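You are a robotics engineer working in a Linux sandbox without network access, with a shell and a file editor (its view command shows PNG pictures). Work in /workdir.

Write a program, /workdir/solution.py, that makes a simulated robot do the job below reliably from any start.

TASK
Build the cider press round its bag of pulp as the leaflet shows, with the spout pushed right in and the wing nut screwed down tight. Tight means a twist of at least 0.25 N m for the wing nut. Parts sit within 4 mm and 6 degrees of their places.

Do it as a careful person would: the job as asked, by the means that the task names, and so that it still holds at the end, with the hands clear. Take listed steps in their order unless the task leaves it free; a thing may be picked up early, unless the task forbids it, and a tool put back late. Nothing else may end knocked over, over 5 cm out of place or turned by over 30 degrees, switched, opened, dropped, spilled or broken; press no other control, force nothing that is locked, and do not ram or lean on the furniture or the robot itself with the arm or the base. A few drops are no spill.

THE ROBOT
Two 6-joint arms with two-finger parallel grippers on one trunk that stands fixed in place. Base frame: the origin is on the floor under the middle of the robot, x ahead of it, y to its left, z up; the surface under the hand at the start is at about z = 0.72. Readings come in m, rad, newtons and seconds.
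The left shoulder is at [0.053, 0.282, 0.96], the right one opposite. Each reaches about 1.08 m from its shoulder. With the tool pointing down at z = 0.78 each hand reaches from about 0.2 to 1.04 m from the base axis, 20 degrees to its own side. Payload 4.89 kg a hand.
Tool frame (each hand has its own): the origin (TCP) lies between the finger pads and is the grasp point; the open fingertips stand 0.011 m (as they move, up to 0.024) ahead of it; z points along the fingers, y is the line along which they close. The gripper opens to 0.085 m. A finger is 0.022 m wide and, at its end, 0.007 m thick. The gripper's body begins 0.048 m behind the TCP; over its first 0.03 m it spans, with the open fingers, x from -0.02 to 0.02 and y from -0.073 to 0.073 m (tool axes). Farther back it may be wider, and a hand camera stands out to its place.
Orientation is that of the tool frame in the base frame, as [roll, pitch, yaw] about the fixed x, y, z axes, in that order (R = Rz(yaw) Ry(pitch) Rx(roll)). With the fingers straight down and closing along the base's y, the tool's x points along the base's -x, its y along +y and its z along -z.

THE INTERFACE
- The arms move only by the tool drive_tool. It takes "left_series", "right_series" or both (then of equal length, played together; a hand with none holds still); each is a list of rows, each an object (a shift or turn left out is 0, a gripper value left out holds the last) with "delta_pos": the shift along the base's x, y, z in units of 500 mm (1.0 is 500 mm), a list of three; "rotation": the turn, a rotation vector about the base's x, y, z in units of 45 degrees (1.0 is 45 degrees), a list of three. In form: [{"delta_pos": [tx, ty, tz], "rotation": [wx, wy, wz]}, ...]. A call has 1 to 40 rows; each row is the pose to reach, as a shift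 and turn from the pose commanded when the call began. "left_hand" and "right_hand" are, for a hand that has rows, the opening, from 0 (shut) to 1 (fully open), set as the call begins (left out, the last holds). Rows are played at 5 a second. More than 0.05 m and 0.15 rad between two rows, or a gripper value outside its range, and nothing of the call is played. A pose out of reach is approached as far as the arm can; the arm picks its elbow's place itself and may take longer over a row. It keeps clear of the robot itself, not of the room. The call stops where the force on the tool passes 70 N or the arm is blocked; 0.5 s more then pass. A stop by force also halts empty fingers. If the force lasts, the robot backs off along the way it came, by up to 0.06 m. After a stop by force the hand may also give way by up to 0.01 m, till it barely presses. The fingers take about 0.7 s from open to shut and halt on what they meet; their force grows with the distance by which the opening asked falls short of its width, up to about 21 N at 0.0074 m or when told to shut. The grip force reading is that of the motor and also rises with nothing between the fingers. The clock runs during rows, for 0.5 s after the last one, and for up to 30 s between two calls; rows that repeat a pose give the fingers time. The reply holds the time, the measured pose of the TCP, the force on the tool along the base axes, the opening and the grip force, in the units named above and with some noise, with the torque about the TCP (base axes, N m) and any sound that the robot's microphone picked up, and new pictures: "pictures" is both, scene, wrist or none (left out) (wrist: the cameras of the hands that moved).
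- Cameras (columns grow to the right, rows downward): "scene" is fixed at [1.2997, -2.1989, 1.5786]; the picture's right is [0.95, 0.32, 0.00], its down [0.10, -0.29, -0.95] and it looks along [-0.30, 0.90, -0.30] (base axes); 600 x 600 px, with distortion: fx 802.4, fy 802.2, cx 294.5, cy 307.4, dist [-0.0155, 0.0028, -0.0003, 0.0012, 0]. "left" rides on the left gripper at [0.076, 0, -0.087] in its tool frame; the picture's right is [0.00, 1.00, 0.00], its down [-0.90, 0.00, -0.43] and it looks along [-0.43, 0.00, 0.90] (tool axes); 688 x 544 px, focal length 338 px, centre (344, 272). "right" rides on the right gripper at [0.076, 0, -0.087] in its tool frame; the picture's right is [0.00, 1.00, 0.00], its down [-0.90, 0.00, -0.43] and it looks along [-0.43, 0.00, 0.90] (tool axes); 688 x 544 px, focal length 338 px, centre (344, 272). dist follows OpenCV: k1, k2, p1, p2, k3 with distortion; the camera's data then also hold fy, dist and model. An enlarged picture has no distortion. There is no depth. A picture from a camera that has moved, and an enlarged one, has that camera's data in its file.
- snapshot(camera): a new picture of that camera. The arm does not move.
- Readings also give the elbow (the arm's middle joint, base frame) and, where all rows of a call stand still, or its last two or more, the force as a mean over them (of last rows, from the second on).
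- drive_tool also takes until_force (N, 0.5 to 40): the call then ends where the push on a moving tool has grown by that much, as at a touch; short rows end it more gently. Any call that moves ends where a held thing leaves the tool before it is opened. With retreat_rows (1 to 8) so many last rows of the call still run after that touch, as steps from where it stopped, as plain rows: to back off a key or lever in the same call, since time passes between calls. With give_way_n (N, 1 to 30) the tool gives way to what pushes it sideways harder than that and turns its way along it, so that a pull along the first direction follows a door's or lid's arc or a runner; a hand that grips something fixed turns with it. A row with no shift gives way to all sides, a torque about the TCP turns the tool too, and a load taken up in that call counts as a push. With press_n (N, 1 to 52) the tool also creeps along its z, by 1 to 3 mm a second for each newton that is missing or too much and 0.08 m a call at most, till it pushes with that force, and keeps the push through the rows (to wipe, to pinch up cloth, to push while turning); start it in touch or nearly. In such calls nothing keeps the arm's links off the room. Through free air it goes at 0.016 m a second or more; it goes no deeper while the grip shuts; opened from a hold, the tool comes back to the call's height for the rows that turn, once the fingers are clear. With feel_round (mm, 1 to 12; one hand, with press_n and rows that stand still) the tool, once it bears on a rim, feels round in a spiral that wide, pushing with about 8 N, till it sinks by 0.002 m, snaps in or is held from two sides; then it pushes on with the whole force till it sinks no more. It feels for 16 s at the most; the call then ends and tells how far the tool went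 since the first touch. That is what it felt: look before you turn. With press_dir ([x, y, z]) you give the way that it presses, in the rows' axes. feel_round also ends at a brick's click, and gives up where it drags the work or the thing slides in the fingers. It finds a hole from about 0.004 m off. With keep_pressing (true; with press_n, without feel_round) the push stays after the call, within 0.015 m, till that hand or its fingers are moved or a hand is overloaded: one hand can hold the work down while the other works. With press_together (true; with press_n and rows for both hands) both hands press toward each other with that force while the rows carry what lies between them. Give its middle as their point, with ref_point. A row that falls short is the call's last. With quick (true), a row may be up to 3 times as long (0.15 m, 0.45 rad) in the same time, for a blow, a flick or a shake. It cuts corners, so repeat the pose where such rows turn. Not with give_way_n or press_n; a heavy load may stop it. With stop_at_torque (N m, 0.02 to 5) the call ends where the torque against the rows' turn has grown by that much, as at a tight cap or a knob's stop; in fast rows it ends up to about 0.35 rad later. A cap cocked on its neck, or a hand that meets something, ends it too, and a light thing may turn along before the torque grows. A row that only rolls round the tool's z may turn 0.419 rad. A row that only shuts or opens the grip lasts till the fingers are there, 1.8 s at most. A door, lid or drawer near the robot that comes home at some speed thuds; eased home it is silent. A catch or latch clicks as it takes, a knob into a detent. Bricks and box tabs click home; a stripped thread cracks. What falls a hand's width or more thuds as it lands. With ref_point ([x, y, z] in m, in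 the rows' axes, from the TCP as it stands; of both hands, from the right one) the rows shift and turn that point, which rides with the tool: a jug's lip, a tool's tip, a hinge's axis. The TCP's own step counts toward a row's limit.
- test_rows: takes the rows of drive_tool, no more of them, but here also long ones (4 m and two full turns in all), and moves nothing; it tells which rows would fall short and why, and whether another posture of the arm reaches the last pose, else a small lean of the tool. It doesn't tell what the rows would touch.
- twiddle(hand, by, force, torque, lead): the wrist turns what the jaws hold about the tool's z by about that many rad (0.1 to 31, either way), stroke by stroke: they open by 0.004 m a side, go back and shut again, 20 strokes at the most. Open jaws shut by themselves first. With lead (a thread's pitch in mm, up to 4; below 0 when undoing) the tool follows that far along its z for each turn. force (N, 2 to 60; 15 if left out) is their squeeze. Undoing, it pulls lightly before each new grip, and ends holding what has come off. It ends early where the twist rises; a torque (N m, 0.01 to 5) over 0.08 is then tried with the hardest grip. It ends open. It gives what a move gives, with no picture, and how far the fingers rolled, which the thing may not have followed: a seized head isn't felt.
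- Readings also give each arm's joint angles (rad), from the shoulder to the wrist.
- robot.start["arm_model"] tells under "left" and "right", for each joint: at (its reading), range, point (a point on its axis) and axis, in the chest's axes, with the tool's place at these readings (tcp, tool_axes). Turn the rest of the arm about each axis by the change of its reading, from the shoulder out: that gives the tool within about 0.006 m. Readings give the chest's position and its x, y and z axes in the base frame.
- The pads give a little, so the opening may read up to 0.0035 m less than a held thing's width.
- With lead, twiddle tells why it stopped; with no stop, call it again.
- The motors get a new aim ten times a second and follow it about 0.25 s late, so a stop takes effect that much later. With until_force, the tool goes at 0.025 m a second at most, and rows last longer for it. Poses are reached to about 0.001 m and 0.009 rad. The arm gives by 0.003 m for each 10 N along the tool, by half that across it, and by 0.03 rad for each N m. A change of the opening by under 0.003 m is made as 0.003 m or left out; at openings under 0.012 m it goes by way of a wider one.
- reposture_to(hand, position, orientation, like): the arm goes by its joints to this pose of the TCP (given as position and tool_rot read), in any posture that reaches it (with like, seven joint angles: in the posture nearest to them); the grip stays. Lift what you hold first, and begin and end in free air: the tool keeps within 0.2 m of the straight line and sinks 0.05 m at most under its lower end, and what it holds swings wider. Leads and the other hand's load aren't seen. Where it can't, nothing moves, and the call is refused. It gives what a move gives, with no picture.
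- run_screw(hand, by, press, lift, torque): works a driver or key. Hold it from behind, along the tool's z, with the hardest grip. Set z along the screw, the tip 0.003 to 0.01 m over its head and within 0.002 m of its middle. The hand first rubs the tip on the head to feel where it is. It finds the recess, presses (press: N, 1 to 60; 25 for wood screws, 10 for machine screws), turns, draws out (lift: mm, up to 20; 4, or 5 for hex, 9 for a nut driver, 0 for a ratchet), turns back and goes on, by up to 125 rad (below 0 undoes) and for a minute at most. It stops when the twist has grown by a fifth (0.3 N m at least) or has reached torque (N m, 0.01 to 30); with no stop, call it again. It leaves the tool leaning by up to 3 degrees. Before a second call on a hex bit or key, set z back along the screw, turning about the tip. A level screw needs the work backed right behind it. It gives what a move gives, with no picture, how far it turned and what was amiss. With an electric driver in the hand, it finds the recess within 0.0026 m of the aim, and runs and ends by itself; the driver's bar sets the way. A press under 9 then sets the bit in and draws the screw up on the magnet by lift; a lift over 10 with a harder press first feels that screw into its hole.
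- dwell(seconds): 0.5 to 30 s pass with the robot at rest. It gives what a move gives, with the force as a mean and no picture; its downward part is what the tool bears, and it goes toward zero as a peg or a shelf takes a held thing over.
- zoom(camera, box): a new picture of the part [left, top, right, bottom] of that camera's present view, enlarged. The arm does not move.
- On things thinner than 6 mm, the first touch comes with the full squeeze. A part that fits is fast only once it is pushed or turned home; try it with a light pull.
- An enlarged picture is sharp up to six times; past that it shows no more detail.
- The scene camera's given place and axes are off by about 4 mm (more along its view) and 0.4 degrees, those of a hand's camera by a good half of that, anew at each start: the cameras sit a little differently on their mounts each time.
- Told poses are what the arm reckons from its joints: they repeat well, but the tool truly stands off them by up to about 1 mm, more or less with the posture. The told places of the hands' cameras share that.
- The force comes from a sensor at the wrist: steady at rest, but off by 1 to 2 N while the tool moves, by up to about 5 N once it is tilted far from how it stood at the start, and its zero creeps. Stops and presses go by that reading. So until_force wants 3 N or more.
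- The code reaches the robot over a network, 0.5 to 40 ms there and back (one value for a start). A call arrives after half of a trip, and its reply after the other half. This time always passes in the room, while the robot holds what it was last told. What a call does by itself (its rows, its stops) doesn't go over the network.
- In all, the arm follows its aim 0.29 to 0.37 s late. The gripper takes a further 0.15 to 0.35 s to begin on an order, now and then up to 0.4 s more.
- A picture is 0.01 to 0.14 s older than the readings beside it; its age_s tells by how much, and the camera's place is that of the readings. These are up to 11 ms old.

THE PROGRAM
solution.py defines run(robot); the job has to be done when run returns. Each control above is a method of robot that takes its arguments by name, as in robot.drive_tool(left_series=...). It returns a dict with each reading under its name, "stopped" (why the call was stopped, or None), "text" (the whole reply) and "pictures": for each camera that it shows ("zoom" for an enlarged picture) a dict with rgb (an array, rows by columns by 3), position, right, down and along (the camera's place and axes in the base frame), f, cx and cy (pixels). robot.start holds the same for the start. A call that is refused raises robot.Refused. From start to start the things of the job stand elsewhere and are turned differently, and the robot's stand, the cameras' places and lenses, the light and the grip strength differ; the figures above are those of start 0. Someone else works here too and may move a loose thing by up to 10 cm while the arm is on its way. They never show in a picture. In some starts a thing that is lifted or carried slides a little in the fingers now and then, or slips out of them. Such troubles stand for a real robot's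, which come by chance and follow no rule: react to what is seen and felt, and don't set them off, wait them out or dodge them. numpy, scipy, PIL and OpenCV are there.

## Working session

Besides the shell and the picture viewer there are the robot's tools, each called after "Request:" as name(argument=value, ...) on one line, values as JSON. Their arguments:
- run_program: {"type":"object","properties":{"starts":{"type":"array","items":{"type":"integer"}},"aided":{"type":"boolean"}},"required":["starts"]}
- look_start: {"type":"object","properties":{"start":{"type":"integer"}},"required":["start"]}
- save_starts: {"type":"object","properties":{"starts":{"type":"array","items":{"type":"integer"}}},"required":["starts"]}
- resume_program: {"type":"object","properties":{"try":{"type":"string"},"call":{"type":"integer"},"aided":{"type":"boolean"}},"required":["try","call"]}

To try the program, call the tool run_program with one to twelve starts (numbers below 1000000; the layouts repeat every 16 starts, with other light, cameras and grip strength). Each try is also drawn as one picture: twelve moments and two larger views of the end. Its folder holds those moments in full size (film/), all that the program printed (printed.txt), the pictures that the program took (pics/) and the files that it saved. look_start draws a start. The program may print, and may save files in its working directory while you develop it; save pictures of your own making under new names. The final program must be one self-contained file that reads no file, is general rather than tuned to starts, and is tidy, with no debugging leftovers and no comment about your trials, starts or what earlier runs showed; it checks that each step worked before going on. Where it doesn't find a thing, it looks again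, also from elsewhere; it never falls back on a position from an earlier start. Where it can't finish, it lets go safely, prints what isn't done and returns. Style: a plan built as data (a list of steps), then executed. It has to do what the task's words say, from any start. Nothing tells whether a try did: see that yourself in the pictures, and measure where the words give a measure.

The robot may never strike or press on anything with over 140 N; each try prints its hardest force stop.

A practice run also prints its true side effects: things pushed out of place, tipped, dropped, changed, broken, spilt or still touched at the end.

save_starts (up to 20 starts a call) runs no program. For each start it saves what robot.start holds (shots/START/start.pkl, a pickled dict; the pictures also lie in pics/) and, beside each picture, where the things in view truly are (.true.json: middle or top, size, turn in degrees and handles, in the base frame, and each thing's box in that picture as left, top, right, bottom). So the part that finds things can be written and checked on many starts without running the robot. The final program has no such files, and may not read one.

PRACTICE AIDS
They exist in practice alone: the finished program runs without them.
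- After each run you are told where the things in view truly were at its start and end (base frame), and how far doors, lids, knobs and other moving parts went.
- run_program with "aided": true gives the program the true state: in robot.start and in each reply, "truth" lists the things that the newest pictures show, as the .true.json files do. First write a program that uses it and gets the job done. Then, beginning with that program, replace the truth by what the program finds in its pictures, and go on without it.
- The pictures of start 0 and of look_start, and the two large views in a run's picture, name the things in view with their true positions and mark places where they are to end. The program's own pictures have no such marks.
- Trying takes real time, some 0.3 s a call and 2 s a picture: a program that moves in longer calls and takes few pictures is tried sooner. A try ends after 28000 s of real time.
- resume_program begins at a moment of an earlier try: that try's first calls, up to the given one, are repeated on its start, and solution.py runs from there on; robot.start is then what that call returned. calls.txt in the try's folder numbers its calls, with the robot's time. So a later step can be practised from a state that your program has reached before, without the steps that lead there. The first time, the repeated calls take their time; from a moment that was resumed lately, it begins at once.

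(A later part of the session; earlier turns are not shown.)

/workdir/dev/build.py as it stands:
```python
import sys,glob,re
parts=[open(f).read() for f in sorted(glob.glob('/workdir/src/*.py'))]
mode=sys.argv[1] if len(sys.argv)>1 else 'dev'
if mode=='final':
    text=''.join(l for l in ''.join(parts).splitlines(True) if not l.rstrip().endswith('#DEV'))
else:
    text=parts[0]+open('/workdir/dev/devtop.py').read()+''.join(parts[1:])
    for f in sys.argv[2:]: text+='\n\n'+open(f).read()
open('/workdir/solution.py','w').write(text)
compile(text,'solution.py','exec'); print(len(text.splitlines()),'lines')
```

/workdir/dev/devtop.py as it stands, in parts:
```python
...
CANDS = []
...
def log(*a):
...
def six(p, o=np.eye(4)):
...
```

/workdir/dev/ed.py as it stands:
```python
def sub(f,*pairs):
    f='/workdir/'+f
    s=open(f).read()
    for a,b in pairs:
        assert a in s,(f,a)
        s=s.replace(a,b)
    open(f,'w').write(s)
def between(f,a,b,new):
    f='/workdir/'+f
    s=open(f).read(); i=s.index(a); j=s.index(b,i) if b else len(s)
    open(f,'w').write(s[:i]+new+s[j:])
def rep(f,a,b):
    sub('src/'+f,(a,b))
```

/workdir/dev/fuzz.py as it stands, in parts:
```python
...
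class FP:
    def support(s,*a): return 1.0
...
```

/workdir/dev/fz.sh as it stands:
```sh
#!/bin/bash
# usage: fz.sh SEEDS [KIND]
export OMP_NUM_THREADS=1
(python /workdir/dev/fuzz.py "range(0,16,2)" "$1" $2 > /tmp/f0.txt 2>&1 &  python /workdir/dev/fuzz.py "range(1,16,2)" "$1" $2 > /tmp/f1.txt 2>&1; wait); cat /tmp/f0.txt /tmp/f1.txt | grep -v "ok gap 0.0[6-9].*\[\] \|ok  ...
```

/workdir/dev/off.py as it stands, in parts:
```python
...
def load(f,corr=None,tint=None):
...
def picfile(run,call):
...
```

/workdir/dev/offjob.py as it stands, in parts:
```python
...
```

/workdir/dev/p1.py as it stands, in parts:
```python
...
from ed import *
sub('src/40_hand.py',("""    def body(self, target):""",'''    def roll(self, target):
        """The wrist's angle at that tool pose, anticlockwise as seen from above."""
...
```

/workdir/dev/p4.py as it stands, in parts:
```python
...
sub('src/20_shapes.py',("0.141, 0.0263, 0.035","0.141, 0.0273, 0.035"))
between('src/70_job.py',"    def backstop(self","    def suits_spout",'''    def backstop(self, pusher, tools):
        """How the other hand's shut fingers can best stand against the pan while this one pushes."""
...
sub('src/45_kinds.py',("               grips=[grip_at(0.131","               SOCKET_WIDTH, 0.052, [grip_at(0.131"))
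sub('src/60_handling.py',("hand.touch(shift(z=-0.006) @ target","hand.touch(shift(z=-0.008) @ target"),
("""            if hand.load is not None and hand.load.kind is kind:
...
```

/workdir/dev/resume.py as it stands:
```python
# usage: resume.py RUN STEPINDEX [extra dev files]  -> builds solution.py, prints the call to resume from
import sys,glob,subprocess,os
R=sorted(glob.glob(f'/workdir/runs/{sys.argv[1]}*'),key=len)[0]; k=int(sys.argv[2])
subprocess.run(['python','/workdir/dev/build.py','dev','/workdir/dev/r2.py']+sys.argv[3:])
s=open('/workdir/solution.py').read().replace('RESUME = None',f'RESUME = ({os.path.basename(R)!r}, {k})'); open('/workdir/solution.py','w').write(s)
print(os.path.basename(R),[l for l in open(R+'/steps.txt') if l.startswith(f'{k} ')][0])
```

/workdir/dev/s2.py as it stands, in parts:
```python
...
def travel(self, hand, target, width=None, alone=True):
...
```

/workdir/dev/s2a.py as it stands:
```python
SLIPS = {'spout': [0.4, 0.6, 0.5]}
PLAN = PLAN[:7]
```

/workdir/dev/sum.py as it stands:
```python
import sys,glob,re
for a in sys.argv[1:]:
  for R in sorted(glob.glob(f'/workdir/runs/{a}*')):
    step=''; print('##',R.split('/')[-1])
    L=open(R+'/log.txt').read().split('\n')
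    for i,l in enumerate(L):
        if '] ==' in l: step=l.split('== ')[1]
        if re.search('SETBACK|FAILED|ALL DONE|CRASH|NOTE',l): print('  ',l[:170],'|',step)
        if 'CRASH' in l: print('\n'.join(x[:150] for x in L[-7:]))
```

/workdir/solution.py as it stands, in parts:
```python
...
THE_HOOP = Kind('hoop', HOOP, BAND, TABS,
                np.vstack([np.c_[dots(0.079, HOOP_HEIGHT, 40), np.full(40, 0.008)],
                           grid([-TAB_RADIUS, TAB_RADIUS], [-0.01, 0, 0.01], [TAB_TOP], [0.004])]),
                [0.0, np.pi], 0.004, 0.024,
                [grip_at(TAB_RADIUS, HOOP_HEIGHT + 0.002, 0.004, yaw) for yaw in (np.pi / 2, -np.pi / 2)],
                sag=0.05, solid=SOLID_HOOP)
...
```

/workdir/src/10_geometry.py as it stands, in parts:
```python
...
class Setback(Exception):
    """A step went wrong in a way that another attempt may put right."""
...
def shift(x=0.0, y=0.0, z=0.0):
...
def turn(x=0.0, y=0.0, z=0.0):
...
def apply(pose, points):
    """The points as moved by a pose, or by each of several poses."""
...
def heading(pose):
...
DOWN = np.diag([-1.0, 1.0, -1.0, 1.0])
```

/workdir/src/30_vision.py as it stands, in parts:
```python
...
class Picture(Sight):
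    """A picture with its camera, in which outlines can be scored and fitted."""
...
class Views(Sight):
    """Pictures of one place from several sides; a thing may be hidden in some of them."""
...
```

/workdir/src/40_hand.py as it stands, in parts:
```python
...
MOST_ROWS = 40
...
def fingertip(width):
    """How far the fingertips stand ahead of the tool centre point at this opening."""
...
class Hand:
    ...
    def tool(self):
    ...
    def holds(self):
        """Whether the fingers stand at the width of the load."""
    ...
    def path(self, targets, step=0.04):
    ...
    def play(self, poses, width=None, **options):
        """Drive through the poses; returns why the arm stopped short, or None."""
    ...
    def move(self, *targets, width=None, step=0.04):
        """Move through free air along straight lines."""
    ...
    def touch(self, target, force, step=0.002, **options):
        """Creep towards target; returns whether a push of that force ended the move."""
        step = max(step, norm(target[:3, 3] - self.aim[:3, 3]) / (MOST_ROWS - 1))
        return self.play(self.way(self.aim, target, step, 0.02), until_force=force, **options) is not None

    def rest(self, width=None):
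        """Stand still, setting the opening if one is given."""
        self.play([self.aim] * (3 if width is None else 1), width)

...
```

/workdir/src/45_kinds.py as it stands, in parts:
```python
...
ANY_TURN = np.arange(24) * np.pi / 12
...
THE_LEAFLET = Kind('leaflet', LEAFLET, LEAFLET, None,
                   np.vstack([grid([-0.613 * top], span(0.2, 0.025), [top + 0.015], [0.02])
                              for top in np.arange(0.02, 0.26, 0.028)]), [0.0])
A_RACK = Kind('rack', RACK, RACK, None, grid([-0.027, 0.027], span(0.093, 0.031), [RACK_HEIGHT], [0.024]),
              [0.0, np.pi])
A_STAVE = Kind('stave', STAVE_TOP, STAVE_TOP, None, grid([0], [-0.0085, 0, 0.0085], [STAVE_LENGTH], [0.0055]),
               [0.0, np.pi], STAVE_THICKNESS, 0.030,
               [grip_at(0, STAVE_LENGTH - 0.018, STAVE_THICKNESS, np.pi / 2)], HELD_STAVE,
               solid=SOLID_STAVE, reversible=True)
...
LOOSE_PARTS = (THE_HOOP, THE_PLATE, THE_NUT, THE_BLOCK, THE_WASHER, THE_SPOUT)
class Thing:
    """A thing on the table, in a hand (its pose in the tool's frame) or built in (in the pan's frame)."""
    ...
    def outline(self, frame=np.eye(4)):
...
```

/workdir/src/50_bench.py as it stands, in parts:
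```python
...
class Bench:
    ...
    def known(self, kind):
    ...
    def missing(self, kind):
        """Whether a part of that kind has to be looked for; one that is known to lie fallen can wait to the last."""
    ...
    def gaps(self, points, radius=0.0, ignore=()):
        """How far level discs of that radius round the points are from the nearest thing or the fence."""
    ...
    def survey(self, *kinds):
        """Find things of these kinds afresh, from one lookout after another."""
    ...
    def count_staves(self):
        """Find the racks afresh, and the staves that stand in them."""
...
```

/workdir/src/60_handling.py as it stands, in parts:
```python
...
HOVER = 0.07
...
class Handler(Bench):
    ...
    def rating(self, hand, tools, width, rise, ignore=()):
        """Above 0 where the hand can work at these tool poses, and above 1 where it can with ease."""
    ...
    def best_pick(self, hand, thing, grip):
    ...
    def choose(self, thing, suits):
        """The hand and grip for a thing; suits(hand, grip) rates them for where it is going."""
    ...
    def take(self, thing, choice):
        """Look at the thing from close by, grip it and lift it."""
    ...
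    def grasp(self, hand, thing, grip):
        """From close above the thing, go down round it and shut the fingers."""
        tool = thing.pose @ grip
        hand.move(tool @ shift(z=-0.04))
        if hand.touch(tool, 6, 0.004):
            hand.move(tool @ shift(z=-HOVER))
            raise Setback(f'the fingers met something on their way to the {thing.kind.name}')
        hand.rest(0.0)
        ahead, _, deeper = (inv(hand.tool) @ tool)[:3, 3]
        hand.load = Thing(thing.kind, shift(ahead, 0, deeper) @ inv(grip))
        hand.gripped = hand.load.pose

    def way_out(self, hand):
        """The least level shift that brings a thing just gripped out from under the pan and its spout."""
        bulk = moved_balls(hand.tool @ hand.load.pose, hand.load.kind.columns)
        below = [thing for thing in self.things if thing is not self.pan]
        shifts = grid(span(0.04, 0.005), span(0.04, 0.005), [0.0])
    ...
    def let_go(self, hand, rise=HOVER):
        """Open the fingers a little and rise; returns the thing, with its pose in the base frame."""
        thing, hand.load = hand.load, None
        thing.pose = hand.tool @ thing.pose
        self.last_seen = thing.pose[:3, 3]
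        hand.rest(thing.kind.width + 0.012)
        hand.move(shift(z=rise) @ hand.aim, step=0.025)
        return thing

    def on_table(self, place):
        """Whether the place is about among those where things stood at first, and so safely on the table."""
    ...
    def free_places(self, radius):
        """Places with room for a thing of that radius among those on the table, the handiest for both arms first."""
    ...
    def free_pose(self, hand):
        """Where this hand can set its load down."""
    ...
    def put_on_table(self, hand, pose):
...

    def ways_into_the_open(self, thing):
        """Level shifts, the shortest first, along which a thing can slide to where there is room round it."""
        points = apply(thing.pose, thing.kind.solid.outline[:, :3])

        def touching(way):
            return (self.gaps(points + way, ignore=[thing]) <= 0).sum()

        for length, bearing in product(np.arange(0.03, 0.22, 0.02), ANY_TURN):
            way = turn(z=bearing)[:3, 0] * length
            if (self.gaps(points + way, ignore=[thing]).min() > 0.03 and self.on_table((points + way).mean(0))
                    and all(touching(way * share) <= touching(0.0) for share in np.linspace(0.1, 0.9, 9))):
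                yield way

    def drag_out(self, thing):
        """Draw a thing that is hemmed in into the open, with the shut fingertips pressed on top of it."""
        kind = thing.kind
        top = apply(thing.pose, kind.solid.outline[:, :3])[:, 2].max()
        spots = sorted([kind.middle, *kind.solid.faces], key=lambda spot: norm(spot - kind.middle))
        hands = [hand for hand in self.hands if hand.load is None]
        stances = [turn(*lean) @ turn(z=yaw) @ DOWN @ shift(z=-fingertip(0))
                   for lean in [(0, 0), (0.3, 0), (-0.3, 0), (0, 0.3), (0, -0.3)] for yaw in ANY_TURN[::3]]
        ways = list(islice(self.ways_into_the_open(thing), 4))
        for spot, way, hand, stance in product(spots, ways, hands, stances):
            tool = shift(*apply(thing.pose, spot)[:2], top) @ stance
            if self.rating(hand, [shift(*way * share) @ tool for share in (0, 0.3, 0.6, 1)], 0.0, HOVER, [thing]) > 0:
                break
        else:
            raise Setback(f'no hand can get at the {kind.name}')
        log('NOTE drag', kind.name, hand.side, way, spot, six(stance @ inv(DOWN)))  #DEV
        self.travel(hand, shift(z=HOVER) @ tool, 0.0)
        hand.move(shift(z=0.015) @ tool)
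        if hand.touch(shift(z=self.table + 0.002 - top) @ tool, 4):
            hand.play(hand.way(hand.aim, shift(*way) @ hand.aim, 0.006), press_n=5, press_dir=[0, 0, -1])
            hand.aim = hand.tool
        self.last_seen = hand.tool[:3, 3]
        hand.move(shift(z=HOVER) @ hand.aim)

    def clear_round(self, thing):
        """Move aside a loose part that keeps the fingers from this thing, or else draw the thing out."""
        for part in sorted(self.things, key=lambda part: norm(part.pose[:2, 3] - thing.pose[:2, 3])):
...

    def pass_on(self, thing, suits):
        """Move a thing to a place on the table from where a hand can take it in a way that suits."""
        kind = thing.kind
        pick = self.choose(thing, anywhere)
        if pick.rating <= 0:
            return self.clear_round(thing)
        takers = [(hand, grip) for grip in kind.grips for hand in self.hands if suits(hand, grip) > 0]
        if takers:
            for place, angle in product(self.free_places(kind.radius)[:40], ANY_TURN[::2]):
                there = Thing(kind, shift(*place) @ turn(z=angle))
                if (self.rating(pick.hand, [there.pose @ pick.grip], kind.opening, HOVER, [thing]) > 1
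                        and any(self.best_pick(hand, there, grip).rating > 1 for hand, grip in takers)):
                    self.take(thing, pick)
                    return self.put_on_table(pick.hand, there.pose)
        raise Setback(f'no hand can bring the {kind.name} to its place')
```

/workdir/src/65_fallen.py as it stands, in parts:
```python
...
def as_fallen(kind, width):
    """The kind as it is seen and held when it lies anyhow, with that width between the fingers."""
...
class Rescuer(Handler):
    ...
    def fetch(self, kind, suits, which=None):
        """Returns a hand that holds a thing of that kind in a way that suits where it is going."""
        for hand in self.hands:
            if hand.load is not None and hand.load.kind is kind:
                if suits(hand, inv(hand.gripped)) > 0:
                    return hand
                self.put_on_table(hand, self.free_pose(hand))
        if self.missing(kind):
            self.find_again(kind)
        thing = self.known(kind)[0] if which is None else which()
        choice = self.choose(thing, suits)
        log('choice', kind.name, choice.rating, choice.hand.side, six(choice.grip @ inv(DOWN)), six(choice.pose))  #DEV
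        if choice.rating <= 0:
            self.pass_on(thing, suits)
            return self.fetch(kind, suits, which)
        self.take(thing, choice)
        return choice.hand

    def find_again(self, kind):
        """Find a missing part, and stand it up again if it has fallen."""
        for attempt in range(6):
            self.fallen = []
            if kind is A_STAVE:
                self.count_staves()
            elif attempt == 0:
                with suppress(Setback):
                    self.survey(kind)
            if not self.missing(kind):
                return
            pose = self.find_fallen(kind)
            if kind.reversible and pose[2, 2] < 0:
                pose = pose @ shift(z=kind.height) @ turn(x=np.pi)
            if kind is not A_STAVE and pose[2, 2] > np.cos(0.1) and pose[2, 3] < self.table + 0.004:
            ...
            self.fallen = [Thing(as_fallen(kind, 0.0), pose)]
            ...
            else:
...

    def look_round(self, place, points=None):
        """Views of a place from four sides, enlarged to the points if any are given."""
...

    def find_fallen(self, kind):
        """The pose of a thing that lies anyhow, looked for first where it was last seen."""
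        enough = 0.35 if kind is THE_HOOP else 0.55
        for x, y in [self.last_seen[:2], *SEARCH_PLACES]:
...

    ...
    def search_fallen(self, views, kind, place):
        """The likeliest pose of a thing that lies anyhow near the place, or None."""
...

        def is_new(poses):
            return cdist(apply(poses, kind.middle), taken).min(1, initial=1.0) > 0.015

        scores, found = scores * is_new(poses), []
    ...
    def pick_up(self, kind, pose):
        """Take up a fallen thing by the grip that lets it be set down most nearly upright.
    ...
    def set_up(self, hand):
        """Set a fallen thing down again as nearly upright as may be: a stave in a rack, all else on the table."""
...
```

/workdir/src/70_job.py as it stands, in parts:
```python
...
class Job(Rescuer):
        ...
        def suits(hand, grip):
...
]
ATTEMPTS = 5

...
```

View /workdir/pics/m1.png

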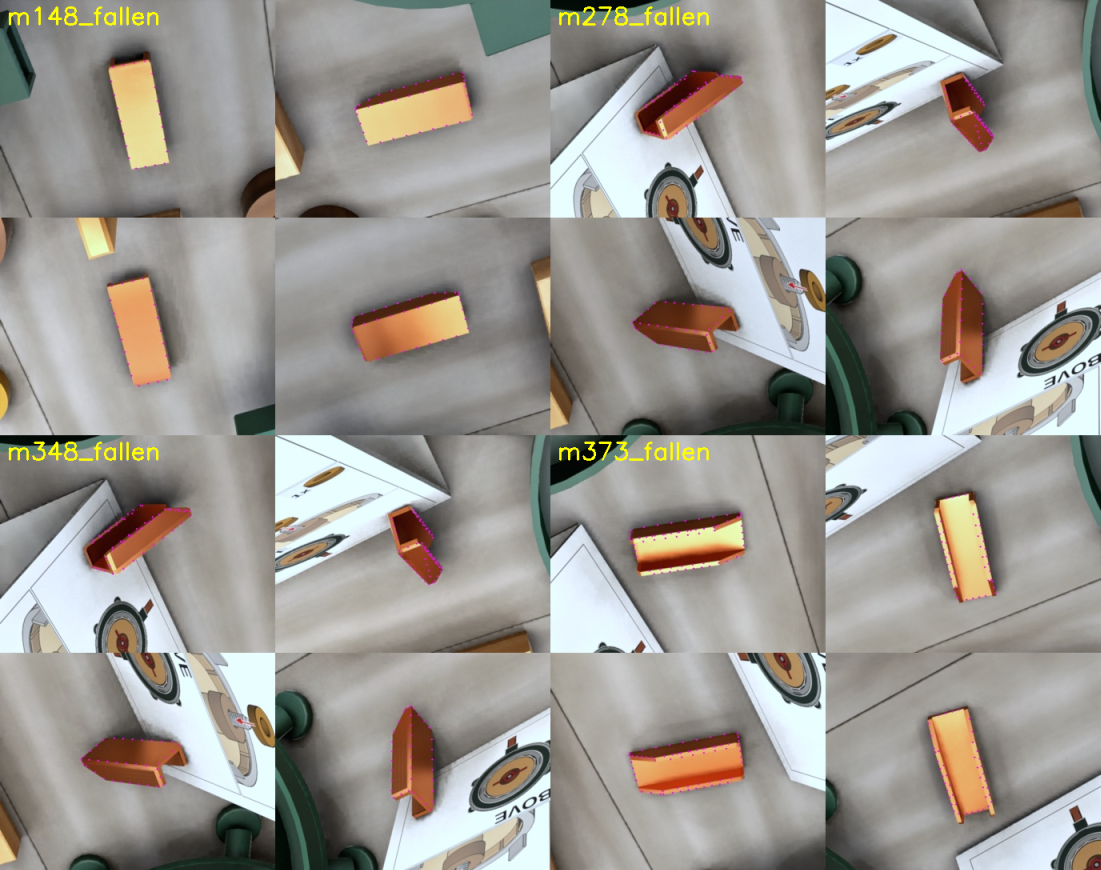

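```bash
cd /workdir && cat runs/02[2-9]*/trace.txt runs/03*/trace.txt | grep -o "stopped in row[^[]*" | sed 's/[0-9.]\+/N/g; s/left\|right/S/g' | cut -c1-190 | sort | uniq -c | sort -rn | head -12; sed -n 1,200p dev/fuzz2.py | cut -c1-220
```

```text
    405 stopped in row N (S hand): the force on the tool changed by as much as was asked; the commanded pose now lies on the row's line, as far along as the tool got 
     13 stopped in row N (S hand): the torque grew by the amount asked; the commanded pose is now the measured one 
     10 stopped in row N (S hand): the held thing S the tool; the commanded pose is now the measured one 
      1 stopped in row N (S hand): the force on the tool passed its limit at N N (the readings are from after the stop); the commanded pose is now the measured one 
      1 stopped in row N (S hand): the arm was blocked (forearm on something outside); the commanded pose is now the measured one 
# kinematic dry run of the rescue of a lying part
import sys; sys.path.insert(0,'/workdir/dev')
from fuzz import *
def lying(job,rng,kind,how):
    src=job.known(kind)[rng.integers(len(job.known(kind)))]; job.things.remove(src)
    for _ in range(500):
        p=src.pose[:2,3]+rng.uniform(0,1)*(job.pan.pose[:2,3]-src.pose[:2,3])+rng.normal(size=2)*0.07
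        R=turn(z=rng.uniform(0,6.28))@how@shift(*-kind.middle); pts=apply(R,kind.solid.outline[:,:3])
        pose=shift(*p,job.table-pts[:,2].min())@R; pts=apply(pose,kind.solid.outline[:,:3])
        if job.gaps(pts).min()>0.001 and p[0]<POS_EDGE(job) and p[0]>0.3: return pose,job.gaps(pts).min()
HOW={'flat':turn(y=np.pi/2),'edge':turn(x=np.pi/2),'over':turn(x=np.pi),'side':turn(x=np.pi/2),'end':turn(y=np.pi/2)}
def dry2(l,seed,kind,how):
    rng=np.random.default_rng(seed*100+l); job=layout(l,rng); NOTES.clear(); t=time.time()
    if kind is not THE_SPOUT:
        job.things.remove(job.known(THE_SPOUT)[0]); job.built.append(Thing(THE_SPOUT,SPOUT_SEAT))
        for k in range(rng.integers(13) if kind is A_STAVE else 14):
            job.things.remove(job.stave_for(k)); job.built.append(Thing(A_STAVE,pocket(k)))
    pose,gap=lying(job,rng,kind,HOW[how]); res='ok'; rounds=0; p0=apply(pose,kind.middle)
    for h in job.hands: h.move(h.home)
    try:
        while rounds<4:
            rounds+=1; job.fallen=[Thing(as_fallen(kind,0.0),pose)]; hand=job.pick_up(kind,pose); kept=[]
            if hand is None:
                job.drag_out(job.fallen[0]); pose=shift(*NOTES[-1][3])@pose if NOTES[-1][0]=='NOTE drag' else shift(*[n for n in NOTES if n[0]=='NOTE drag'][-1][3])@pose; res+=' dragged'; continue
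            lg=job.let_go; job.let_go=lambda h,*a:(kept.append(lg(h,*a)),kept[-1])[1]
            job.set_up(hand); del job.let_go
            pose=kept[0].pose; low=apply(pose,kind.solid.outline[:,:3])[:,2].min()
            if low<job.table: pose=shift(z=job.table-low)@pose
            if abs(pose[2,2])>0.99 and (kind.reversible or pose[2,2]>0): break
            if kind is not A_STAVE:
                if pose[2,2]>np.cos(0.7) : break
                rounds+=0; res='tipped %.2f'%np.arccos(pose[2,2]); break
    except Setback as e: res=f'FAIL {e}'
    print(l,seed,kind.name,how,p0[:2].round(2),'gap %.3f'%gap,res,'rounds',rounds,[[round(float(x),2) if not isinstance(x,str) else x for x in n[1:6]] for n in NOTES if n[0]=='NOTE pick'],[n for n in NOTES if n[0]=='UNRE
if __name__=='__main__':
    for l in eval(sys.argv[1]):
        for seed in eval(sys.argv[2]): dry2(l,seed,eval(sys.argv[3]),sys.argv[4])
```

```bash
cd /workdir && grep -l "passed its limit" runs/02[2-9]*/trace.txt runs/03*/trace.txt; grep -h -B2 -m1 "passed its limit" runs/02[2-9]*/trace.txt runs/03*/trace.txt | cut -c1-230; python - <<'E'
import sys; sys.path.insert(0,'dev')
from ed import *
rep('40_hand.py','''        """Creep towards target; returns whether a push of that force ended the move."""
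        step = max(step, norm(target[:3, 3] - self.aim[:3, 3]) / (MOST_ROWS - 1))
        return self.play(self.way(self.aim, target, step, 0.02), until_force=force, **options) is not None
''','''        """Creep towards target; returns whether a push of that force ended the move."""
        step = max(step, norm(target[:3, 3] - self.aim[:3, 3]) / (MOST_ROWS - 1))
        stopped = self.play(self.way(self.aim, target, step, 0.02), until_force=force, **options)
        if stopped and 'blocked' in stopped:
            raise Setback(f'the {self.side} arm was blocked')
        return stopped is not None
''')
# move the making of room over to the rescuer
s=open('src/60_handling.py').read()
i=s.index('    def ways_into_the_open(self')
open('src/60_handling.py','w').write(s[:i].rstrip('\n')+'\n\n\n')
between('src/65_fallen.py','    def find_again(self, kind):','    def look_round(','''    def pass_on(self, thing, suits):
        """Move a thing to a place on the table from where a hand can take it in a way that suits."""
        kind = thing.kind
        pick = self.choose(thing, anywhere)
        if pick.rating <= 0:
            return self.clear_round(thing)
        takers = [(hand, grip) for grip in kind.grips for hand in self.hands if suits(hand, grip) > 0]
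        if takers:
            for place, angle in product(self.free_places(kind.radius)[:40], ANY_TURN[::2]):
                there = Thing(kind, shift(*place) @ turn(z=angle))
                if (self.rating(pick.hand, [there.pose @ pick.grip], kind.opening, HOVER, [thing]) > 1
                        and any(self.best_pick(hand, there, grip).rating > 1 for hand, grip in takers)):
                    self.take(thing, pick)
                    return self.put_on_table(pick.hand, there.pose)
        raise Setback(f'no hand can bring the {kind.name} to its place')

    def clear_round(self, thing):
        """Move aside a loose part that keeps the fingers from this thing, or else get the thing out anyhow."""
        for part in sorted(self.things, key=lambda part: norm(part.pose[:2, 3] - thing.pose[:2, 3])):
            if part.kind in LOOSE_PARTS and 0 < norm(part.pose[:2, 3] - thing.pose[:2, 3]) < part.kind.radius + 0.1:
                pick = self.choose(part, anywhere)
                if pick.rating > 0:
                    log('NOTE clear', part.kind.name)  #DEV
                    self.take(part, pick)
                    return self.put_on_table(pick.hand, self.free_pose(pick.hand))
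        self.things.remove(thing)
        self.last_seen = thing.pose[:3, 3]
        if not self.rescue(thing.kind, thing.pose):
            self.drag_out(self.fallen[0])

    def find_again(self, kind):
        """Find a missing part, and stand it up again if it has fallen."""
        for attempt in range(6):
            self.fallen = []
            if kind is A_STAVE:
                self.count_staves()
            elif attempt == 0:
                with suppress(Setback):
                    self.survey(kind)
            if not self.missing(kind):
                return
            pose = self.find_fallen(kind)
            if kind.reversible and pose[2, 2] < 0:
                pose = pose @ shift(z=kind.height) @ turn(x=np.pi)
            if kind is not A_STAVE and pose[2, 2] > np.cos(0.1) and pose[2, 3] < self.table + 0.004:
                return self.things.append(Thing(kind, shift(*pose[:2, 3], self.table) @ turn(z=heading(pose))))
            if not self.rescue(kind, pose):
                if self.known(kind):    # A stave can wait till the racks are empty.
                    return
                self.drag_out(self.fallen[0])
        raise Setback(f'the {kind.name} could not be stood up again')

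    def rescue(self, kind, pose):
        """Take up a thing that lies anyhow and set it down in a better way; returns whether a hand could."""
        self.fallen = [Thing(as_fallen(kind, 0.0), pose)]
        hand = self.pick_up(kind, pose)
        if hand is not None:
            self.set_up(hand)
        return hand is not None

''')
open('src/65_fallen.py','w').write(open('src/65_fallen.py').read().rstrip('\n')+'\n') if False else None
s=open('src/65_fallen.py').read().rstrip('\n')+'''

    def ways_into_the_open(self, thing):
        """Level shifts, the shortest first, along which a thing can slide to where there is room round it."""
        points = thing.outline()

        def touching(way):
            return (self.gaps(points + way, ignore=[thing]) <= 0).sum()

        for length, bearing in product(np.arange(0.03, 0.22, 0.02), ANY_TURN):
            way = turn(z=bearing)[:3, 0] * length
            if (self.gaps(points + way, ignore=[thing]).min() > 0.03 and self.on_table((points + way).mean(0))
                    and all(touching(way * share) <= touching(0.0) for share in np.linspace(0.1, 0.9, 9))):
                yield way

    def drag_out(self, thing):
        """Draw a thing that is hemmed in into the open, with the shut fingertips pressed on top of it."""
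        kind = thing.kind
        spots = apply(thing.pose, sorted(kind.solid.faces, key=lambda spot: norm(spot - kind.middle)))
        hands = [hand for hand in self.hands if hand.load is None]
        stances = [turn(*lean) @ turn(z=yaw) @ DOWN @ shift(z=-fingertip(0))
                   for lean in [(0, 0), (0.3, 0), (-0.3, 0), (0, 0.3), (0, -0.3)] for yaw in ANY_TURN[::3]]
        for spot, way, hand, stance in product(spots, islice(self.ways_into_the_open(thing), 4), hands, stances):
            lowest = shift(*spot[:2], self.table + 0.004) @ stance
            tools = [shift(*way * share) @ lowest for share in np.linspace(0, 1, 7)]
            if self.rating(hand, tools, 0.0, 2 * HOVER, [thing]) > 0:
                break
        else:
            raise Setback(f'no hand can get at the {kind.name}')
        log('NOTE drag', kind.name, hand.side, way, spot, six(stance @ inv(DOWN)))  #DEV
        self.travel(hand, shift(z=thing.outline()[:, 2].max() - self.table + 0.015) @ lowest, 0.0)
        if hand.touch(lowest, 4):
            hand.play(hand.way(hand.aim, shift(*way) @ hand.aim, 0.006), press_n=5, press_dir=[0, 0, -1])
            hand.aim = hand.tool
        self.fallen, self.last_seen = [], hand.tool[:3, 3]
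        hand.move(shift(z=HOVER) @ hand.aim)


'''
open('src/65_fallen.py','w').write(s)
rep('70_job.py','ATTEMPTS = 5','ATTEMPTS = 8')
E
grep -n "fetch" src/65_fallen.py | head
```

```text
runs/022_start29/trace.txt
[65] t 132.3 right [0.3805, -0.5463, 1.1999] [-3.139, -0.002, -3.138] w 0.0852 F [-0.56, -1.35, -0.04] M [0.13, -0.01, 0.02] {} None []
[66] t 135.7 left [0.58, 0.2, 1.2199] [-3.14, 0.002, -3.14] w 0.0852 F [0.04, -0.8, 0.08] M [-0.01, -0.04, -0.01] {'left_hand': 1.0} None []
[69] t 141.7 left [0.3843, 0.5366, 1.2006] [-3.136, 0.009, -3.14] w 0.0852 F [-2.4, -2.73, 4.27] M [0.09, 0.01, -0.02] {} stopped in row 13 (left hand): the force on the tool passed its limit at 70 N (the readings are from after t
91:    def fetch(self, kind, suits, which=None):
105:            return self.fetch(kind, suits, which)
```

```bash
cd /workdir && python - <<'E'
import sys; sys.path.insert(0,'dev')
from ed import *
between('src/65_fallen.py','''        if self.missing(kind):
            self.find_again(kind)
        thing = self.known(kind)[0]''','    def pass_on(','''        for _ in range(4):
            if self.missing(kind):
                self.find_again(kind)
            thing = self.known(kind)[0] if which is None else which()
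            choice = self.choose(thing, suits)
            log('choice', kind.name, choice.rating, choice.hand.side, six(choice.grip @ inv(DOWN)), six(choice.pose))  #DEV
            if choice.rating > 0:
                self.take(thing, choice)
                return choice.hand
            self.pass_on(thing, suits)
        raise Setback(f'no hand can take the {kind.name} in a way that suits')

''')
sub('dev/fuzz2.py',("HOW={","HOW={'up':np.eye(4),"))
E
export OMP_NUM_THREADS=1; (timeout 270 python dev/fuzz2.py "range(0,16,2)" "[0,1,2]" THE_SPOUT up > /tmp/g0.txt 2>&1 & timeout 270 python dev/fuzz2.py "range(1,16,2)" "[0,1,2]" THE_SPOUT up > /tmp/g1.txt 2>&1; wait); cat /tmp/g0.txt /tmp/g1.txt | wc -l; cat /tmp/g0.txt /tmp/g1.txt | grep -v " ok rounds 1" | cut -c1-170 | head -20; timeout 290 bash dev/fz.sh "[0]"
```

```text
14
Traceback (most recent call last):
  File "/workdir/dev/fuzz2.py", line 3, in <module>
    from fuzz import *
  File "/workdir/dev/fuzz.py", line 42, in <module>
    _p=Handler.pass_on
       ^^^^^^^^^^^^^^^
AttributeError: type object 'Handler' has no attribute 'pass_on'
Traceback (most recent call last):
  File "/workdir/dev/fuzz2.py", line 3, in <module>
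    from fuzz import *
  File "/workdir/dev/fuzz.py", line 42, in <module>
    _p=Handler.pass_on
       ^^^^^^^^^^^^^^^
AttributeError: type object 'Handler' has no attribute 'pass_on'
Traceback (most recent call last):
  File "/workdir/dev/fuzz.py", line 42, in <module>
    _p=Handler.pass_on
       ^^^^^^^^^^^^^^^
AttributeError: type object 'Handler' has no attribute 'pass_on'
Traceback (most recent call last):
  File "/workdir/dev/fuzz.py", line 42, in <module>
    _p=Handler.pass_on
       ^^^^^^^^^^^^^^^
AttributeError: type object 'Handler' has no attribute 'pass_on'
10
```

```bash
cd /workdir && sed -i 's/Handler\.pass_on/Rescuer.pass_on/g' dev/fuzz.py; export OMP_NUM_THREADS=1; (timeout 270 python dev/fuzz2.py "range(0,16,2)" "[0,1,2]" THE_SPOUT up > /tmp/g0.txt 2>&1 & timeout 270 python dev/fuzz2.py "range(1,16,2)" "[0,1,2]" THE_SPOUT up > /tmp/g1.txt 2>&1; wait); cat /tmp/g0.txt /tmp/g1.txt | wc -l; cat /tmp/g0.txt /tmp/g1.txt | grep -v " ok rounds 1" | cut -c1-170 | head -20; timeout 290 bash dev/fz.sh "[0]"
```

```text
48
0 0 spout up [ 0.52 -0.22] gap 0.004 FAIL no hand can get at the spout rounds 1 [] [] 1s
Traceback (most recent call last):
  File "/workdir/dev/fuzz.py", line 91, in <module>
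    for seed in eval(sys.argv[2]): dry(l,seed,*eval('['+sys.argv[3]+']') if len(sys.argv)>3 else ())
                                   ~~~^^^^^^^^^^^^^^^^^^^^^^^^^^^^^^^^^^^^^^^^^^^^^^^^^^^^^^^^^^^^^^
  File "/workdir/dev/fuzz.py", line 85, in dry
    try: s.action(job,*s.arguments)
         ~~~~~~~~^^^^^^^^^^^^^^^^^^
  File "<string>", line 1986, in fit_spout
  File "/workdir/dev/fuzz.py", line 39, in brace
    return _b(s,p,g)
  File "<string>", line 1909, in brace_pan
  File "<string>", line 1123, in view_pan
  File "<string>", line 1116, in in_sight
  File "<string>", line 1113, in unhidden
AttributeError: 'FP' object has no attribute 'camera'
Traceback (most recent call last):
  File "/workdir/dev/fuzz.py", line 91, in <module>
    for seed in eval(sys.argv[2]): dry(l,seed,*eval('['+sys.argv[3]+']') if len(sys.argv)>3 else ())
                                   ~~~^^^^^^^^^^^^^^^^^^^^^^^^^^^^^^^^^^^^^^^^^^^^^^^^^^^^^^^^^^^^^^
  File "/workdir/dev/fuzz.py", line 85, in dry
    try: s.action(job,*s.arguments)
         ~~~~~~~~^^^^^^^^^^^^^^^^^^
  File "<string>", line 1986, in fit_spout
  File "/workdir/dev/fuzz.py", line 39, in brace
    return _b(s,p,g)
  File "<string>", line 1909, in brace_pan
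  File "<string>", line 1123, in view_pan
  File "<string>", line 1116, in in_sight
  File "<string>", line 1113, in unhidden
AttributeError: 'FP' object has no attribute 'camera'
30
```

```bash
cd /workdir && sed -i 's/^_p=Rescuer.pass_on/Bench.in_sight=lambda s,p,shape:shape\n_p=Rescuer.pass_on/' dev/fuzz.py; timeout 400 bash dev/fz.sh "[0]"; python dev/resume.py 029_start58 5 dev/s2.py dev/s2a.py
```

```text
2 0 None None ok gap 0.111 [['NOTE room', 1.0158884331802807, 'left', [0.0, 0.0, 0.0, 0.0, 0.0, 150.0]]] 15s
4 0 None None ok gap 0.076 [['brace', -0.2, 0.89]] 14s
5 0 None None ok gap 0.089 [['relay', 'spout']] 16s
7 0 None None ok gap 0.075 [['relay', 'spout']] 22s
15 0 None None ok gap 0.083 [['NOTE room', 0.9676958797651597, 'right', [0.0, 0.0, 0.0, 0.0, 0.0, -150.0]], ['relay', 'wing nut']] 14s
16
2316 lines
029_start58 5 78 push the spout into its socket
```

Request:
resume_program(try="029_start58", call=78)

```text
start 58: the program ran to its end; ended at 996 s after 395 calls; force stops 0; side effects: none; picture: runs/034_start58/film.png
truly, at the start (base frame, m): press pan middle [0.423, -0.08, 0.84], turned 92.0 degrees; oak stave middle [0.58, -0.422, 0.79], turned 179.0 degrees; oak stave middle [0.58, -0.364, 0.79], turned 179.0 degrees; oak stave middle [0.581, -0.306, 0.79], turned 179.0 degrees; oak stave middle [0.581, -0.248, 0.79], turned 179.0 degrees; oak stave middle [0.524, -0.392, 0.79], turned 179.0 degrees; oak stave middle [0.524, -0.334, 0.79], turned 179.0 degrees; oak stave middle [0.525, -0.276, 0.79], turned 179.0 degrees; oak stave middle [0.439, 0.176, 0.79], turned 148.0 degrees; oak stave middle [0.469, 0.225, 0.79], turned 148.0 degrees; oak stave middle [0.499, 0.275, 0.79], turned 148.0 degrees; oak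 stave middle [0.53, 0.324, 0.79], turned 148.0 degrees; oak stave middle [0.406, 0.23, 0.79], turned 148.0 degrees; oak stave middle [0.437, 0.279, 0.79], turned 148.0 degrees; oak stave middle [0.467, 0.329, 0.79], turned 148.0 degrees; basket hoop middle [0.756, -0.434, 0.741], turned -117.0 degrees
truly, at the end (base frame, m): press pan middle [0.423, -0.08, 0.84], turned 92.0 degrees; oak stave middle [0.58, -0.422, 0.79], turned 179.0 degrees; oak stave middle [0.58, -0.364, 0.79], turned 179.0 degrees; oak stave middle [0.581, -0.306, 0.79], turned 179.0 degrees; oak stave middle [0.581, -0.248, 0.79], turned 179.0 degrees; oak stave middle [0.524, -0.392, 0.79], turned 179.0 degrees; oak stave middle [0.524, -0.334, 0.79], turned 179.0 degrees; oak stave middle [0.525, -0.276, 0.79], turned 179.0 degrees; oak stave middle [0.439, 0.176, 0.79], turned 148.0 degrees; oak stave middle [0.413, 0.468, 0.725], turned -46.0 degrees; oak stave middle [0.499, 0.274, 0.79], turned 149.0 degrees; oak stave middle [0.53, 0.324, 0.79], turned 148.0 degrees; oak stave middle [0.407, 0.23, 0.79], turned 148.0 degrees; oak stave middle [0.437, 0.279, 0.79], turned 148.0 degrees; oak stave middle [0.467, 0.329, 0.79], turned 148.0 degrees; basket hoop middle [0.756, -0.434, 0.741], turned -117.0 degrees
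Setback while trying to push the spout into its socket: the spout slipped (emulated).
Setback while trying to push the spout into its socket: the spout slipped (emulated).
Setback while trying to push the spout into its socket: the spout did not come up with the fingers.
Setback while trying to push the spout into its socket: no hand can get at the spout.
Setback while trying to push the spout into its socket: no hand can get at the spout.
Setback while trying to push the spout into its socket: no hand can get at the spout.
Setback while trying to push the spout into its socket: no hand can get at the spout.
Setback while trying to push the spout into its socket: no hand can get at the spout.
FAILED push the spout into its socket
```

```bash
cd /workdir && python dev/sum.py 034 | cut -c1-170; grep -c "blocked" runs/034*/trace.txt
```

```text
## 034_start58
   [88] NOTE drop spout [0.5589, -0.2581, 1.1044] | push the spout into its socket 185
   [88] SETBACK the spout slipped (emulated)  | push the spout into its socket 185
   [110] NOTE drop spout [0.4397, 0.3278, 1.1485] | push the spout into its socket 185
   [110] SETBACK the spout slipped (emulated)  | push the spout into its socket 185
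   [169] NOTE fallen spout 0.5524 [0.4683, 0.2268, 0.8206] [0.7365, -0.676, -0.024] [0.0079, -0.0269, 0.9996] | push the spout into its socket 185
   [169] NOTE pick left 0.024 0.0 0.5478 1.0472 [0.0236, 0.0, 0.0177] | push the spout into its socket 185
   [174] SETBACK the spout did not come up with the fingers  | push the spout into its socket 185
   [234] NOTE fallen spout 0.6386 [0.4587, 0.2516, 0.7452] [0.3069, -0.2946, -0.905] [0.6868, 0.7268, -0.0037] | push the spout into its socket 185
   [234] SETBACK no hand can get at the spout  | push the spout into its socket 185
   [294] NOTE fallen spout 0.7238 [0.4576, 0.2538, 0.7546] [-0.003, -0.0054, 1.0] [-0.694, -0.7199, -0.006] | push the spout into its socket 185
   [294] SETBACK no hand can get at the spout  | push the spout into its socket 185
   [353] NOTE fallen spout 0.6475 [0.4589, 0.2518, 0.745] [0.3008, -0.2931, -0.9076] [0.6907, 0.7231, -0.0046] | push the spout into its socket 185
   [353] SETBACK no hand can get at the spout  | push the spout into its socket 185
   [412] NOTE fallen spout 0.6904 [0.4576, 0.2539, 0.7545] [0.0001, -0.0006, 1.0] [-0.6914, -0.7225, -0.0004] | push the spout into its socket 185
   [412] SETBACK no hand can get at the spout  | push the spout into its socket 185
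   [471] NOTE fallen spout 0.725 [0.4576, 0.2539, 0.755] [-0.0013, 0.0015, 1.0] [-0.6947, -0.7193, 0.0002] | push the spout into its socket 185
   [471] SETBACK no hand can get at the spout  | push the spout into its socket 185
   [471] FAILED push the spout into its socket | push the spout into its socket 185
0
```

```bash
cd /workdir && python - <<'E'
import sys; sys.path.insert(0,'dev')
from ed import *
rep('60_handling.py','''        hand.gripped = hand.load.pose

''','''        hand.gripped = hand.load.pose
        if not hand.holds():
            self.let_go(hand)
            raise Setback(f'the fingers did not close on the {thing.kind.name}')

''')
rep('60_handling.py','''        hand.rest(thing.kind.width + 0.012)
''','''        hand.rest(max(thing.kind.width, hand.width) + 0.012)
''')
rep('65_fallen.py','''        def is_new(poses):
            return cdist(apply(poses, kind.middle), taken).min(1, initial=1.0) > 0.015
''','''        hollow = [self.pan, *self.known(THE_LEAFLET), *self.known(A_RACK)]

        def is_new(poses):
            centres = apply(poses, kind.middle)
            return (cdist(centres, taken).min(1, initial=1.0) > 0.015) & (self.gaps(centres, ignore=hollow) > 0.001)
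''')
E
sed -n '/def search_fallen/,/def can_work_at/p' src/65_fallen.py; cat dev/f3.py | head -30; ls runs/03[2-4]*/views*.pkl | wc -l
```

```text
    def search_fallen(self, views, kind, place):
        """The likeliest pose of a thing that lies anyhow near the place, or None."""
        rough = kind.solid._replace(outline=kind.solid.outline[::5])
        batches = [poses[np.argsort(-views.scores(rough, poses, 0.004))[:20]]
                   for poses in self.resting_poses(views, kind, place)]
        if not batches:
            return None
        poses = np.concatenate(batches)
        scores, middles = views.scores(kind.solid, poses, 0.004), apply(poses, kind.middle)
        others = [thing.pose for thing in self.known(kind)]
        others += [self.pan.pose @ thing.pose for thing in self.built if thing.kind is kind]
        taken = np.vstack([np.empty((0, 3))] + [apply(other, kind.solid.faces) for other in others])

        hollow = [self.pan, *self.known(THE_LEAFLET), *self.known(A_RACK)]

        def is_new(poses):
            centres = apply(poses, kind.middle)
            return (cdist(centres, taken).min(1, initial=1.0) > 0.015) & (self.gaps(centres, ignore=hollow) > 0.001)

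        scores, found = scores * is_new(poses), []
        while len(found) < 12 and scores.max() > 0:
            best = scores.argmax()
            found.append(polished(views, kind, poses[best], 0.006))
            CANDS.append((scores[best], views.support(kind.solid, found[-1], 0.001), found[-1]))  #DEV
            scores[(norm(middles - middles[best], axis=1) < 0.02) & (poses[:, :3, 2] @ poses[best, :3, 2] > 0.8)] = 0
        return max((pose for pose in found if is_new(pose[None])[0]),
                   key=lambda pose: views.support(kind.solid, pose, 0.001), default=None)

    def can_work_at(self, hand, tool, opening):
import sys; sys.path.insert(0,'/workdir/dev')
from offjob import *
for l in eval(sys.argv[1]):
    st=pickle.load(open(f'/workdir/shots/{l}/start.pkl','rb')); out=[]; worst=0
    for s in ('left','right'):
        d=st['pictures'][s]; t=table_tint(d['rgb']); p=Picture(d,t); o=[]
        for y in np.arange(0.4,-0.7,-0.2):
            pts=grid(np.arange(0.3,0.85,0.005),y+span(0.05,0.005),[0.72]); px=p.project(pts); ok=p.shows(px)
            c=p.sampled(px[ok][None])[0] if ok.sum()>200 else np.zeros((0,3))
            c=c[(np.ptp(c,axis=1)<0.33*c.max(1))&(c.max(1)>45)&((c*t).max(1)<245)] if len(c) else c
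            if len(c)<100: o.append('   -    '); continue
            r=np.median(c[:,0]/c[:,2]); worst=max(worst,abs(np.log(r))); o.append('%.2f/%3d'%(r,np.median(c)))
        out.append('t%.2f '%(t[0]/t[2])+' '.join(o))
    if worst>float(sys.argv[2]): print('%3d'%l,' || '.join(out))
28
```

```bash
cd /workdir && python - <<'E'
import sys; sys.path.insert(0,'dev')
from ed import *
rep('65_fallen.py','''for other in others])

        hollow''','''for other in others])
        hollow''')
E
cat > dev/v4.py <<'E'
# re-run the search for fallen parts on saved views: v4.py RUN...
import sys,pickle,glob,os,json
CALLS=[0]; CANDS=[]
exec(''.join(open(f).read() for f in sorted(glob.glob('/workdir/src/[1-7]*.py'))))
sys.path.insert(0,'/workdir/dev')
import off
kinds={k.name:k for k in list(globals().values()) if isinstance(k,Kind)}
for run in sys.argv[1:]:
    R=sorted(glob.glob(f'/workdir/runs/{run}*'),key=len)[0]
    for f in sorted(glob.glob(R+'/views*.pkl'))[:4]:
        d=pickle.load(open(f,'rb'))
        if d['at'] is None: continue
        job=Job.__new__(Job); job.fence=1.0; job.fallen=[]; job.table=d['table']
        job.things=[Thing(kinds[n],p) for n,p in d['things']]; job.built=[Thing(kinds[n],p) for n,p in d['built']]
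        ps=[]
        for call,cam,tint in d['views']:
            fn=off.picfile(run,call); dd=json.load(open(fn[:-4]+'.json')); dd['rgb']=cv2.imread(fn)[:,:,::-1].copy()
            p=Picture(dd,tint); p.camera=cam; ps.append(p)
        v=Views(ps); k=kinds[d['kind']]; q=job.search_fallen(v,k,d['at'])
        print(run,os.path.basename(f),k.name,*[None if x is None else (apply(x,k.middle).round(3).tolist(),round(float(v.support(k.solid,x,0.001)),2)) for x in (d['pose'],q)])
E
OMP_NUM_THREADS=1 timeout 550 python dev/v4.py 034 033 032 028
```

```text
(no output)
```

```bash
cd /workdir && ls runs/034*/views*; python -c "
import pickle,glob
for f in sorted(glob.glob('runs/034*/views*.pkl'))[:4]: d=pickle.load(open(f,'rb')); print(f,d['at'],d['kind'])"; time (OMP_NUM_THREADS=1 timeout 400 python -u dev/v4.py 034; echo rc $?)
```

```text
runs/034_start58/views160.pkl
runs/034_start58/views169.pkl
runs/034_start58/views225.pkl
runs/034_start58/views234.pkl
runs/034_start58/views285.pkl
runs/034_start58/views294.pkl
runs/034_start58/views344.pkl
runs/034_start58/views353.pkl
runs/034_start58/views403.pkl
runs/034_start58/views412.pkl
runs/034_start58/views462.pkl
runs/034_start58/views471.pkl
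runs/034_start58/views160.pkl [0.4397     0.3278     0.76979176] spout
runs/034_start58/views169.pkl None spout
runs/034_start58/views225.pkl [0.4765     0.2188     0.76979176] spout
runs/034_start58/views234.pkl None spout
034 views160.pkl spout ([0.469, 0.225, 0.817], 0.62) ([0.406, 0.258, 0.738], 0.58)
034 views225.pkl spout ([0.46, 0.252, 0.745], 0.6) ([0.46, 0.252, 0.745], 0.6)
rc 0
real	4m4.805s
user	4m3.215s
sys	0m1.328s
```

```bash
cd /workdir && python - <<'E'
import sys; sys.path.insert(0,'dev')
from ed import *
rep('65_fallen.py',"enough = 0.35 if kind is THE_HOOP else 0.55","enough = 0.35 if kind is THE_HOOP else 0.6")
E
python dev/build.py final; python -m pyflakes solution.py 2>&1 | head; awk 'length>120{print FILENAME":"FNR": "length": "$0}' solution.py | cut -c1-170; python - <<'E'
import ast,re,collections
s=open('/workdir/solution.py').read(); t=ast.parse(s)
names=[]
for n in t.body:
    if isinstance(n,(ast.FunctionDef,ast.ClassDef)):
        names.append(n.name)
        if isinstance(n,ast.ClassDef): names+=[m.name for m in n.body if isinstance(m,ast.FunctionDef)]
    elif isinstance(n,ast.Assign): names+=[x.id for tg in n.targets for x in ast.walk(tg) if isinstance(x,ast.Name)]
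    elif isinstance(n,(ast.Import,ast.ImportFrom)): names+=[(a.asname or a.name) for a in n.names]
print([n for n in names if len(re.findall(r'\b'+n+r'\b',s))<2])
for f in ast.walk(t):
    if isinstance(f,ast.FunctionDef):
        st={x.id for x in ast.walk(f) if isinstance(x,ast.Name) and isinstance(x.ctx,ast.Store)}|{a.arg for a in f.args.args}
        ld={x.id for x in ast.walk(f) if isinstance(x,ast.Name) and isinstance(x.ctx,ast.Load)}
        if st-ld-{'_','self'}: print(f.name,st-ld-{'_','self'})
E
grep -n "^\s*$" solution.py | awk -F: 'p+1==$1{c++} p+1!=$1{c=1} c>2{print "3 blanks at",$1} {p=$1}'; grep -n "^# ---" -B3 solution.py | grep -v "^--" | awk 'NR<0'; grep -n "#" solution.py | grep -v "# ---" | cut -c1-150
```

```text
2159 lines
python3.13: No module named pyflakes
solution.py:928: 122:     edges = shift(start['left_position'][0], 0, NOMINAL_TABLE) @ twist(grid([0], np.arange(0.42, 0.9, 0.004), *[[0]] * 4))
solution.py:1457: 121:     trials = np.random.default_rng(0).normal(size=(4, 400, 6)) * (1, 1, 1, 1 / kind.size, 1 / kind.size, 1 / kind.radius)
solution.py:1687: 121:                 for penalty, thing, grip in fallen_grips(kind, pose, self.table) for tipped in self.tippings(kind, grip)]
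solution.py:1937: 122:         return [Choice(self.suits_spout(hand, grip), hand, grip, None) for grip in THE_SPOUT.grips for hand in self.hands]
[]
anywhere {'hand', 'grip'}
28:# Poses
92:# The parts
108:# Hue from, hue to (degrees), least and most saturation, with the table taken as grey.
120:# An outline has a row for each point on an edge: its place, the direction onto the face that the
121:# edge bounds, the edge's own direction, and 1 where that face is the brighter side (0: either).
122:# Faces are points that have the part's colour, and points around a loose part do not.
123:# A solid shape has the edges of all its faces, of which a camera sees some.
277:# The table's left edge, and how far beyond it the fence stands.
282:# The leaflet leans back; its frame has its origin in the middle of its foot.
289:# Pictures
524:# An arm with its gripper and camera
740:# How each kind of thing is seen and held
751:    shape: Shape                # all that is fitted
752:    outer: Shape                # what a search looks for
753:    marks: Optional[Shape]      # what shows the turn of a round thing
754:    columns: np.ndarray         # its bulk as upright cylinders: x, y, top, radius
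755:    turns: Sequence             # the turns that leave it the same
756:    width: float = 0.0          # between the fingers on it
757:    opening: float = 0.0        # between the fingers on their way to it
758:    grips: Sequence = ()        # tool poses in its frame, the best first
759:    held: Optional[Shape] = None    # what shows of it in the fingers, if not its shape
760:    sag: float = 0.003          # how far it may tip against the fingers
761:    solid: Optional[Shape] = None   # what shows of it when it lies anyhow
762:    reversible: bool = False    # whether it is the same upside down
879:    # The narrow side, between the first two corners, has no edge across it.
912:# The table: where things are, and how the hands get about over them
919:# How far the middle of a way may be shifted ahead and to the arm's own side.
921:# Turn about the upright from the arm's bearing, lean towards the shoulder and lean to the side.
988:        # The upper arm has to work close to the leaflet, so it gets no margin beyond the leaflet's own.
1143:        # The unknowns, in units of their likely sizes: the mount, the pan, and the arm's error at each view.
1192:# Taking things up and setting them down
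1196:# Shifts to try, one after another, where a part lands on the edge of its seat.
1318:        # The plate's long bore rubs on the spindle unless the hand gives way to it.
1379:# Parts that have fallen
1398:# Where the fingers can close on a fallen part: a frame whose y runs from pad to pad, and the width there.
1532:                if self.known(kind):    # A stave can wait till the racks are empty.
1667:        if kind.solid is SOLID_STAVE:    # It is only laid down so that a hand can take it from there to a rack.
1775:# The steps of the leaflet
1783:# Shifts and turns of the pan that keep it near its place, the smallest first.
1786:# How fingers can stand against the rim: their angle round it from across the socket, and their lean out and aside.
1809:    # The spout
1972:    # Parts that go in from above
1984:        if kind is THE_PLATE and self.known(kind):    # Once it is held, it hides the pan from its hand's camera.
2032:    # The wing nut
2147:        except Exception as setback:    # Whatever it was, the hands must not be left as they are.
```

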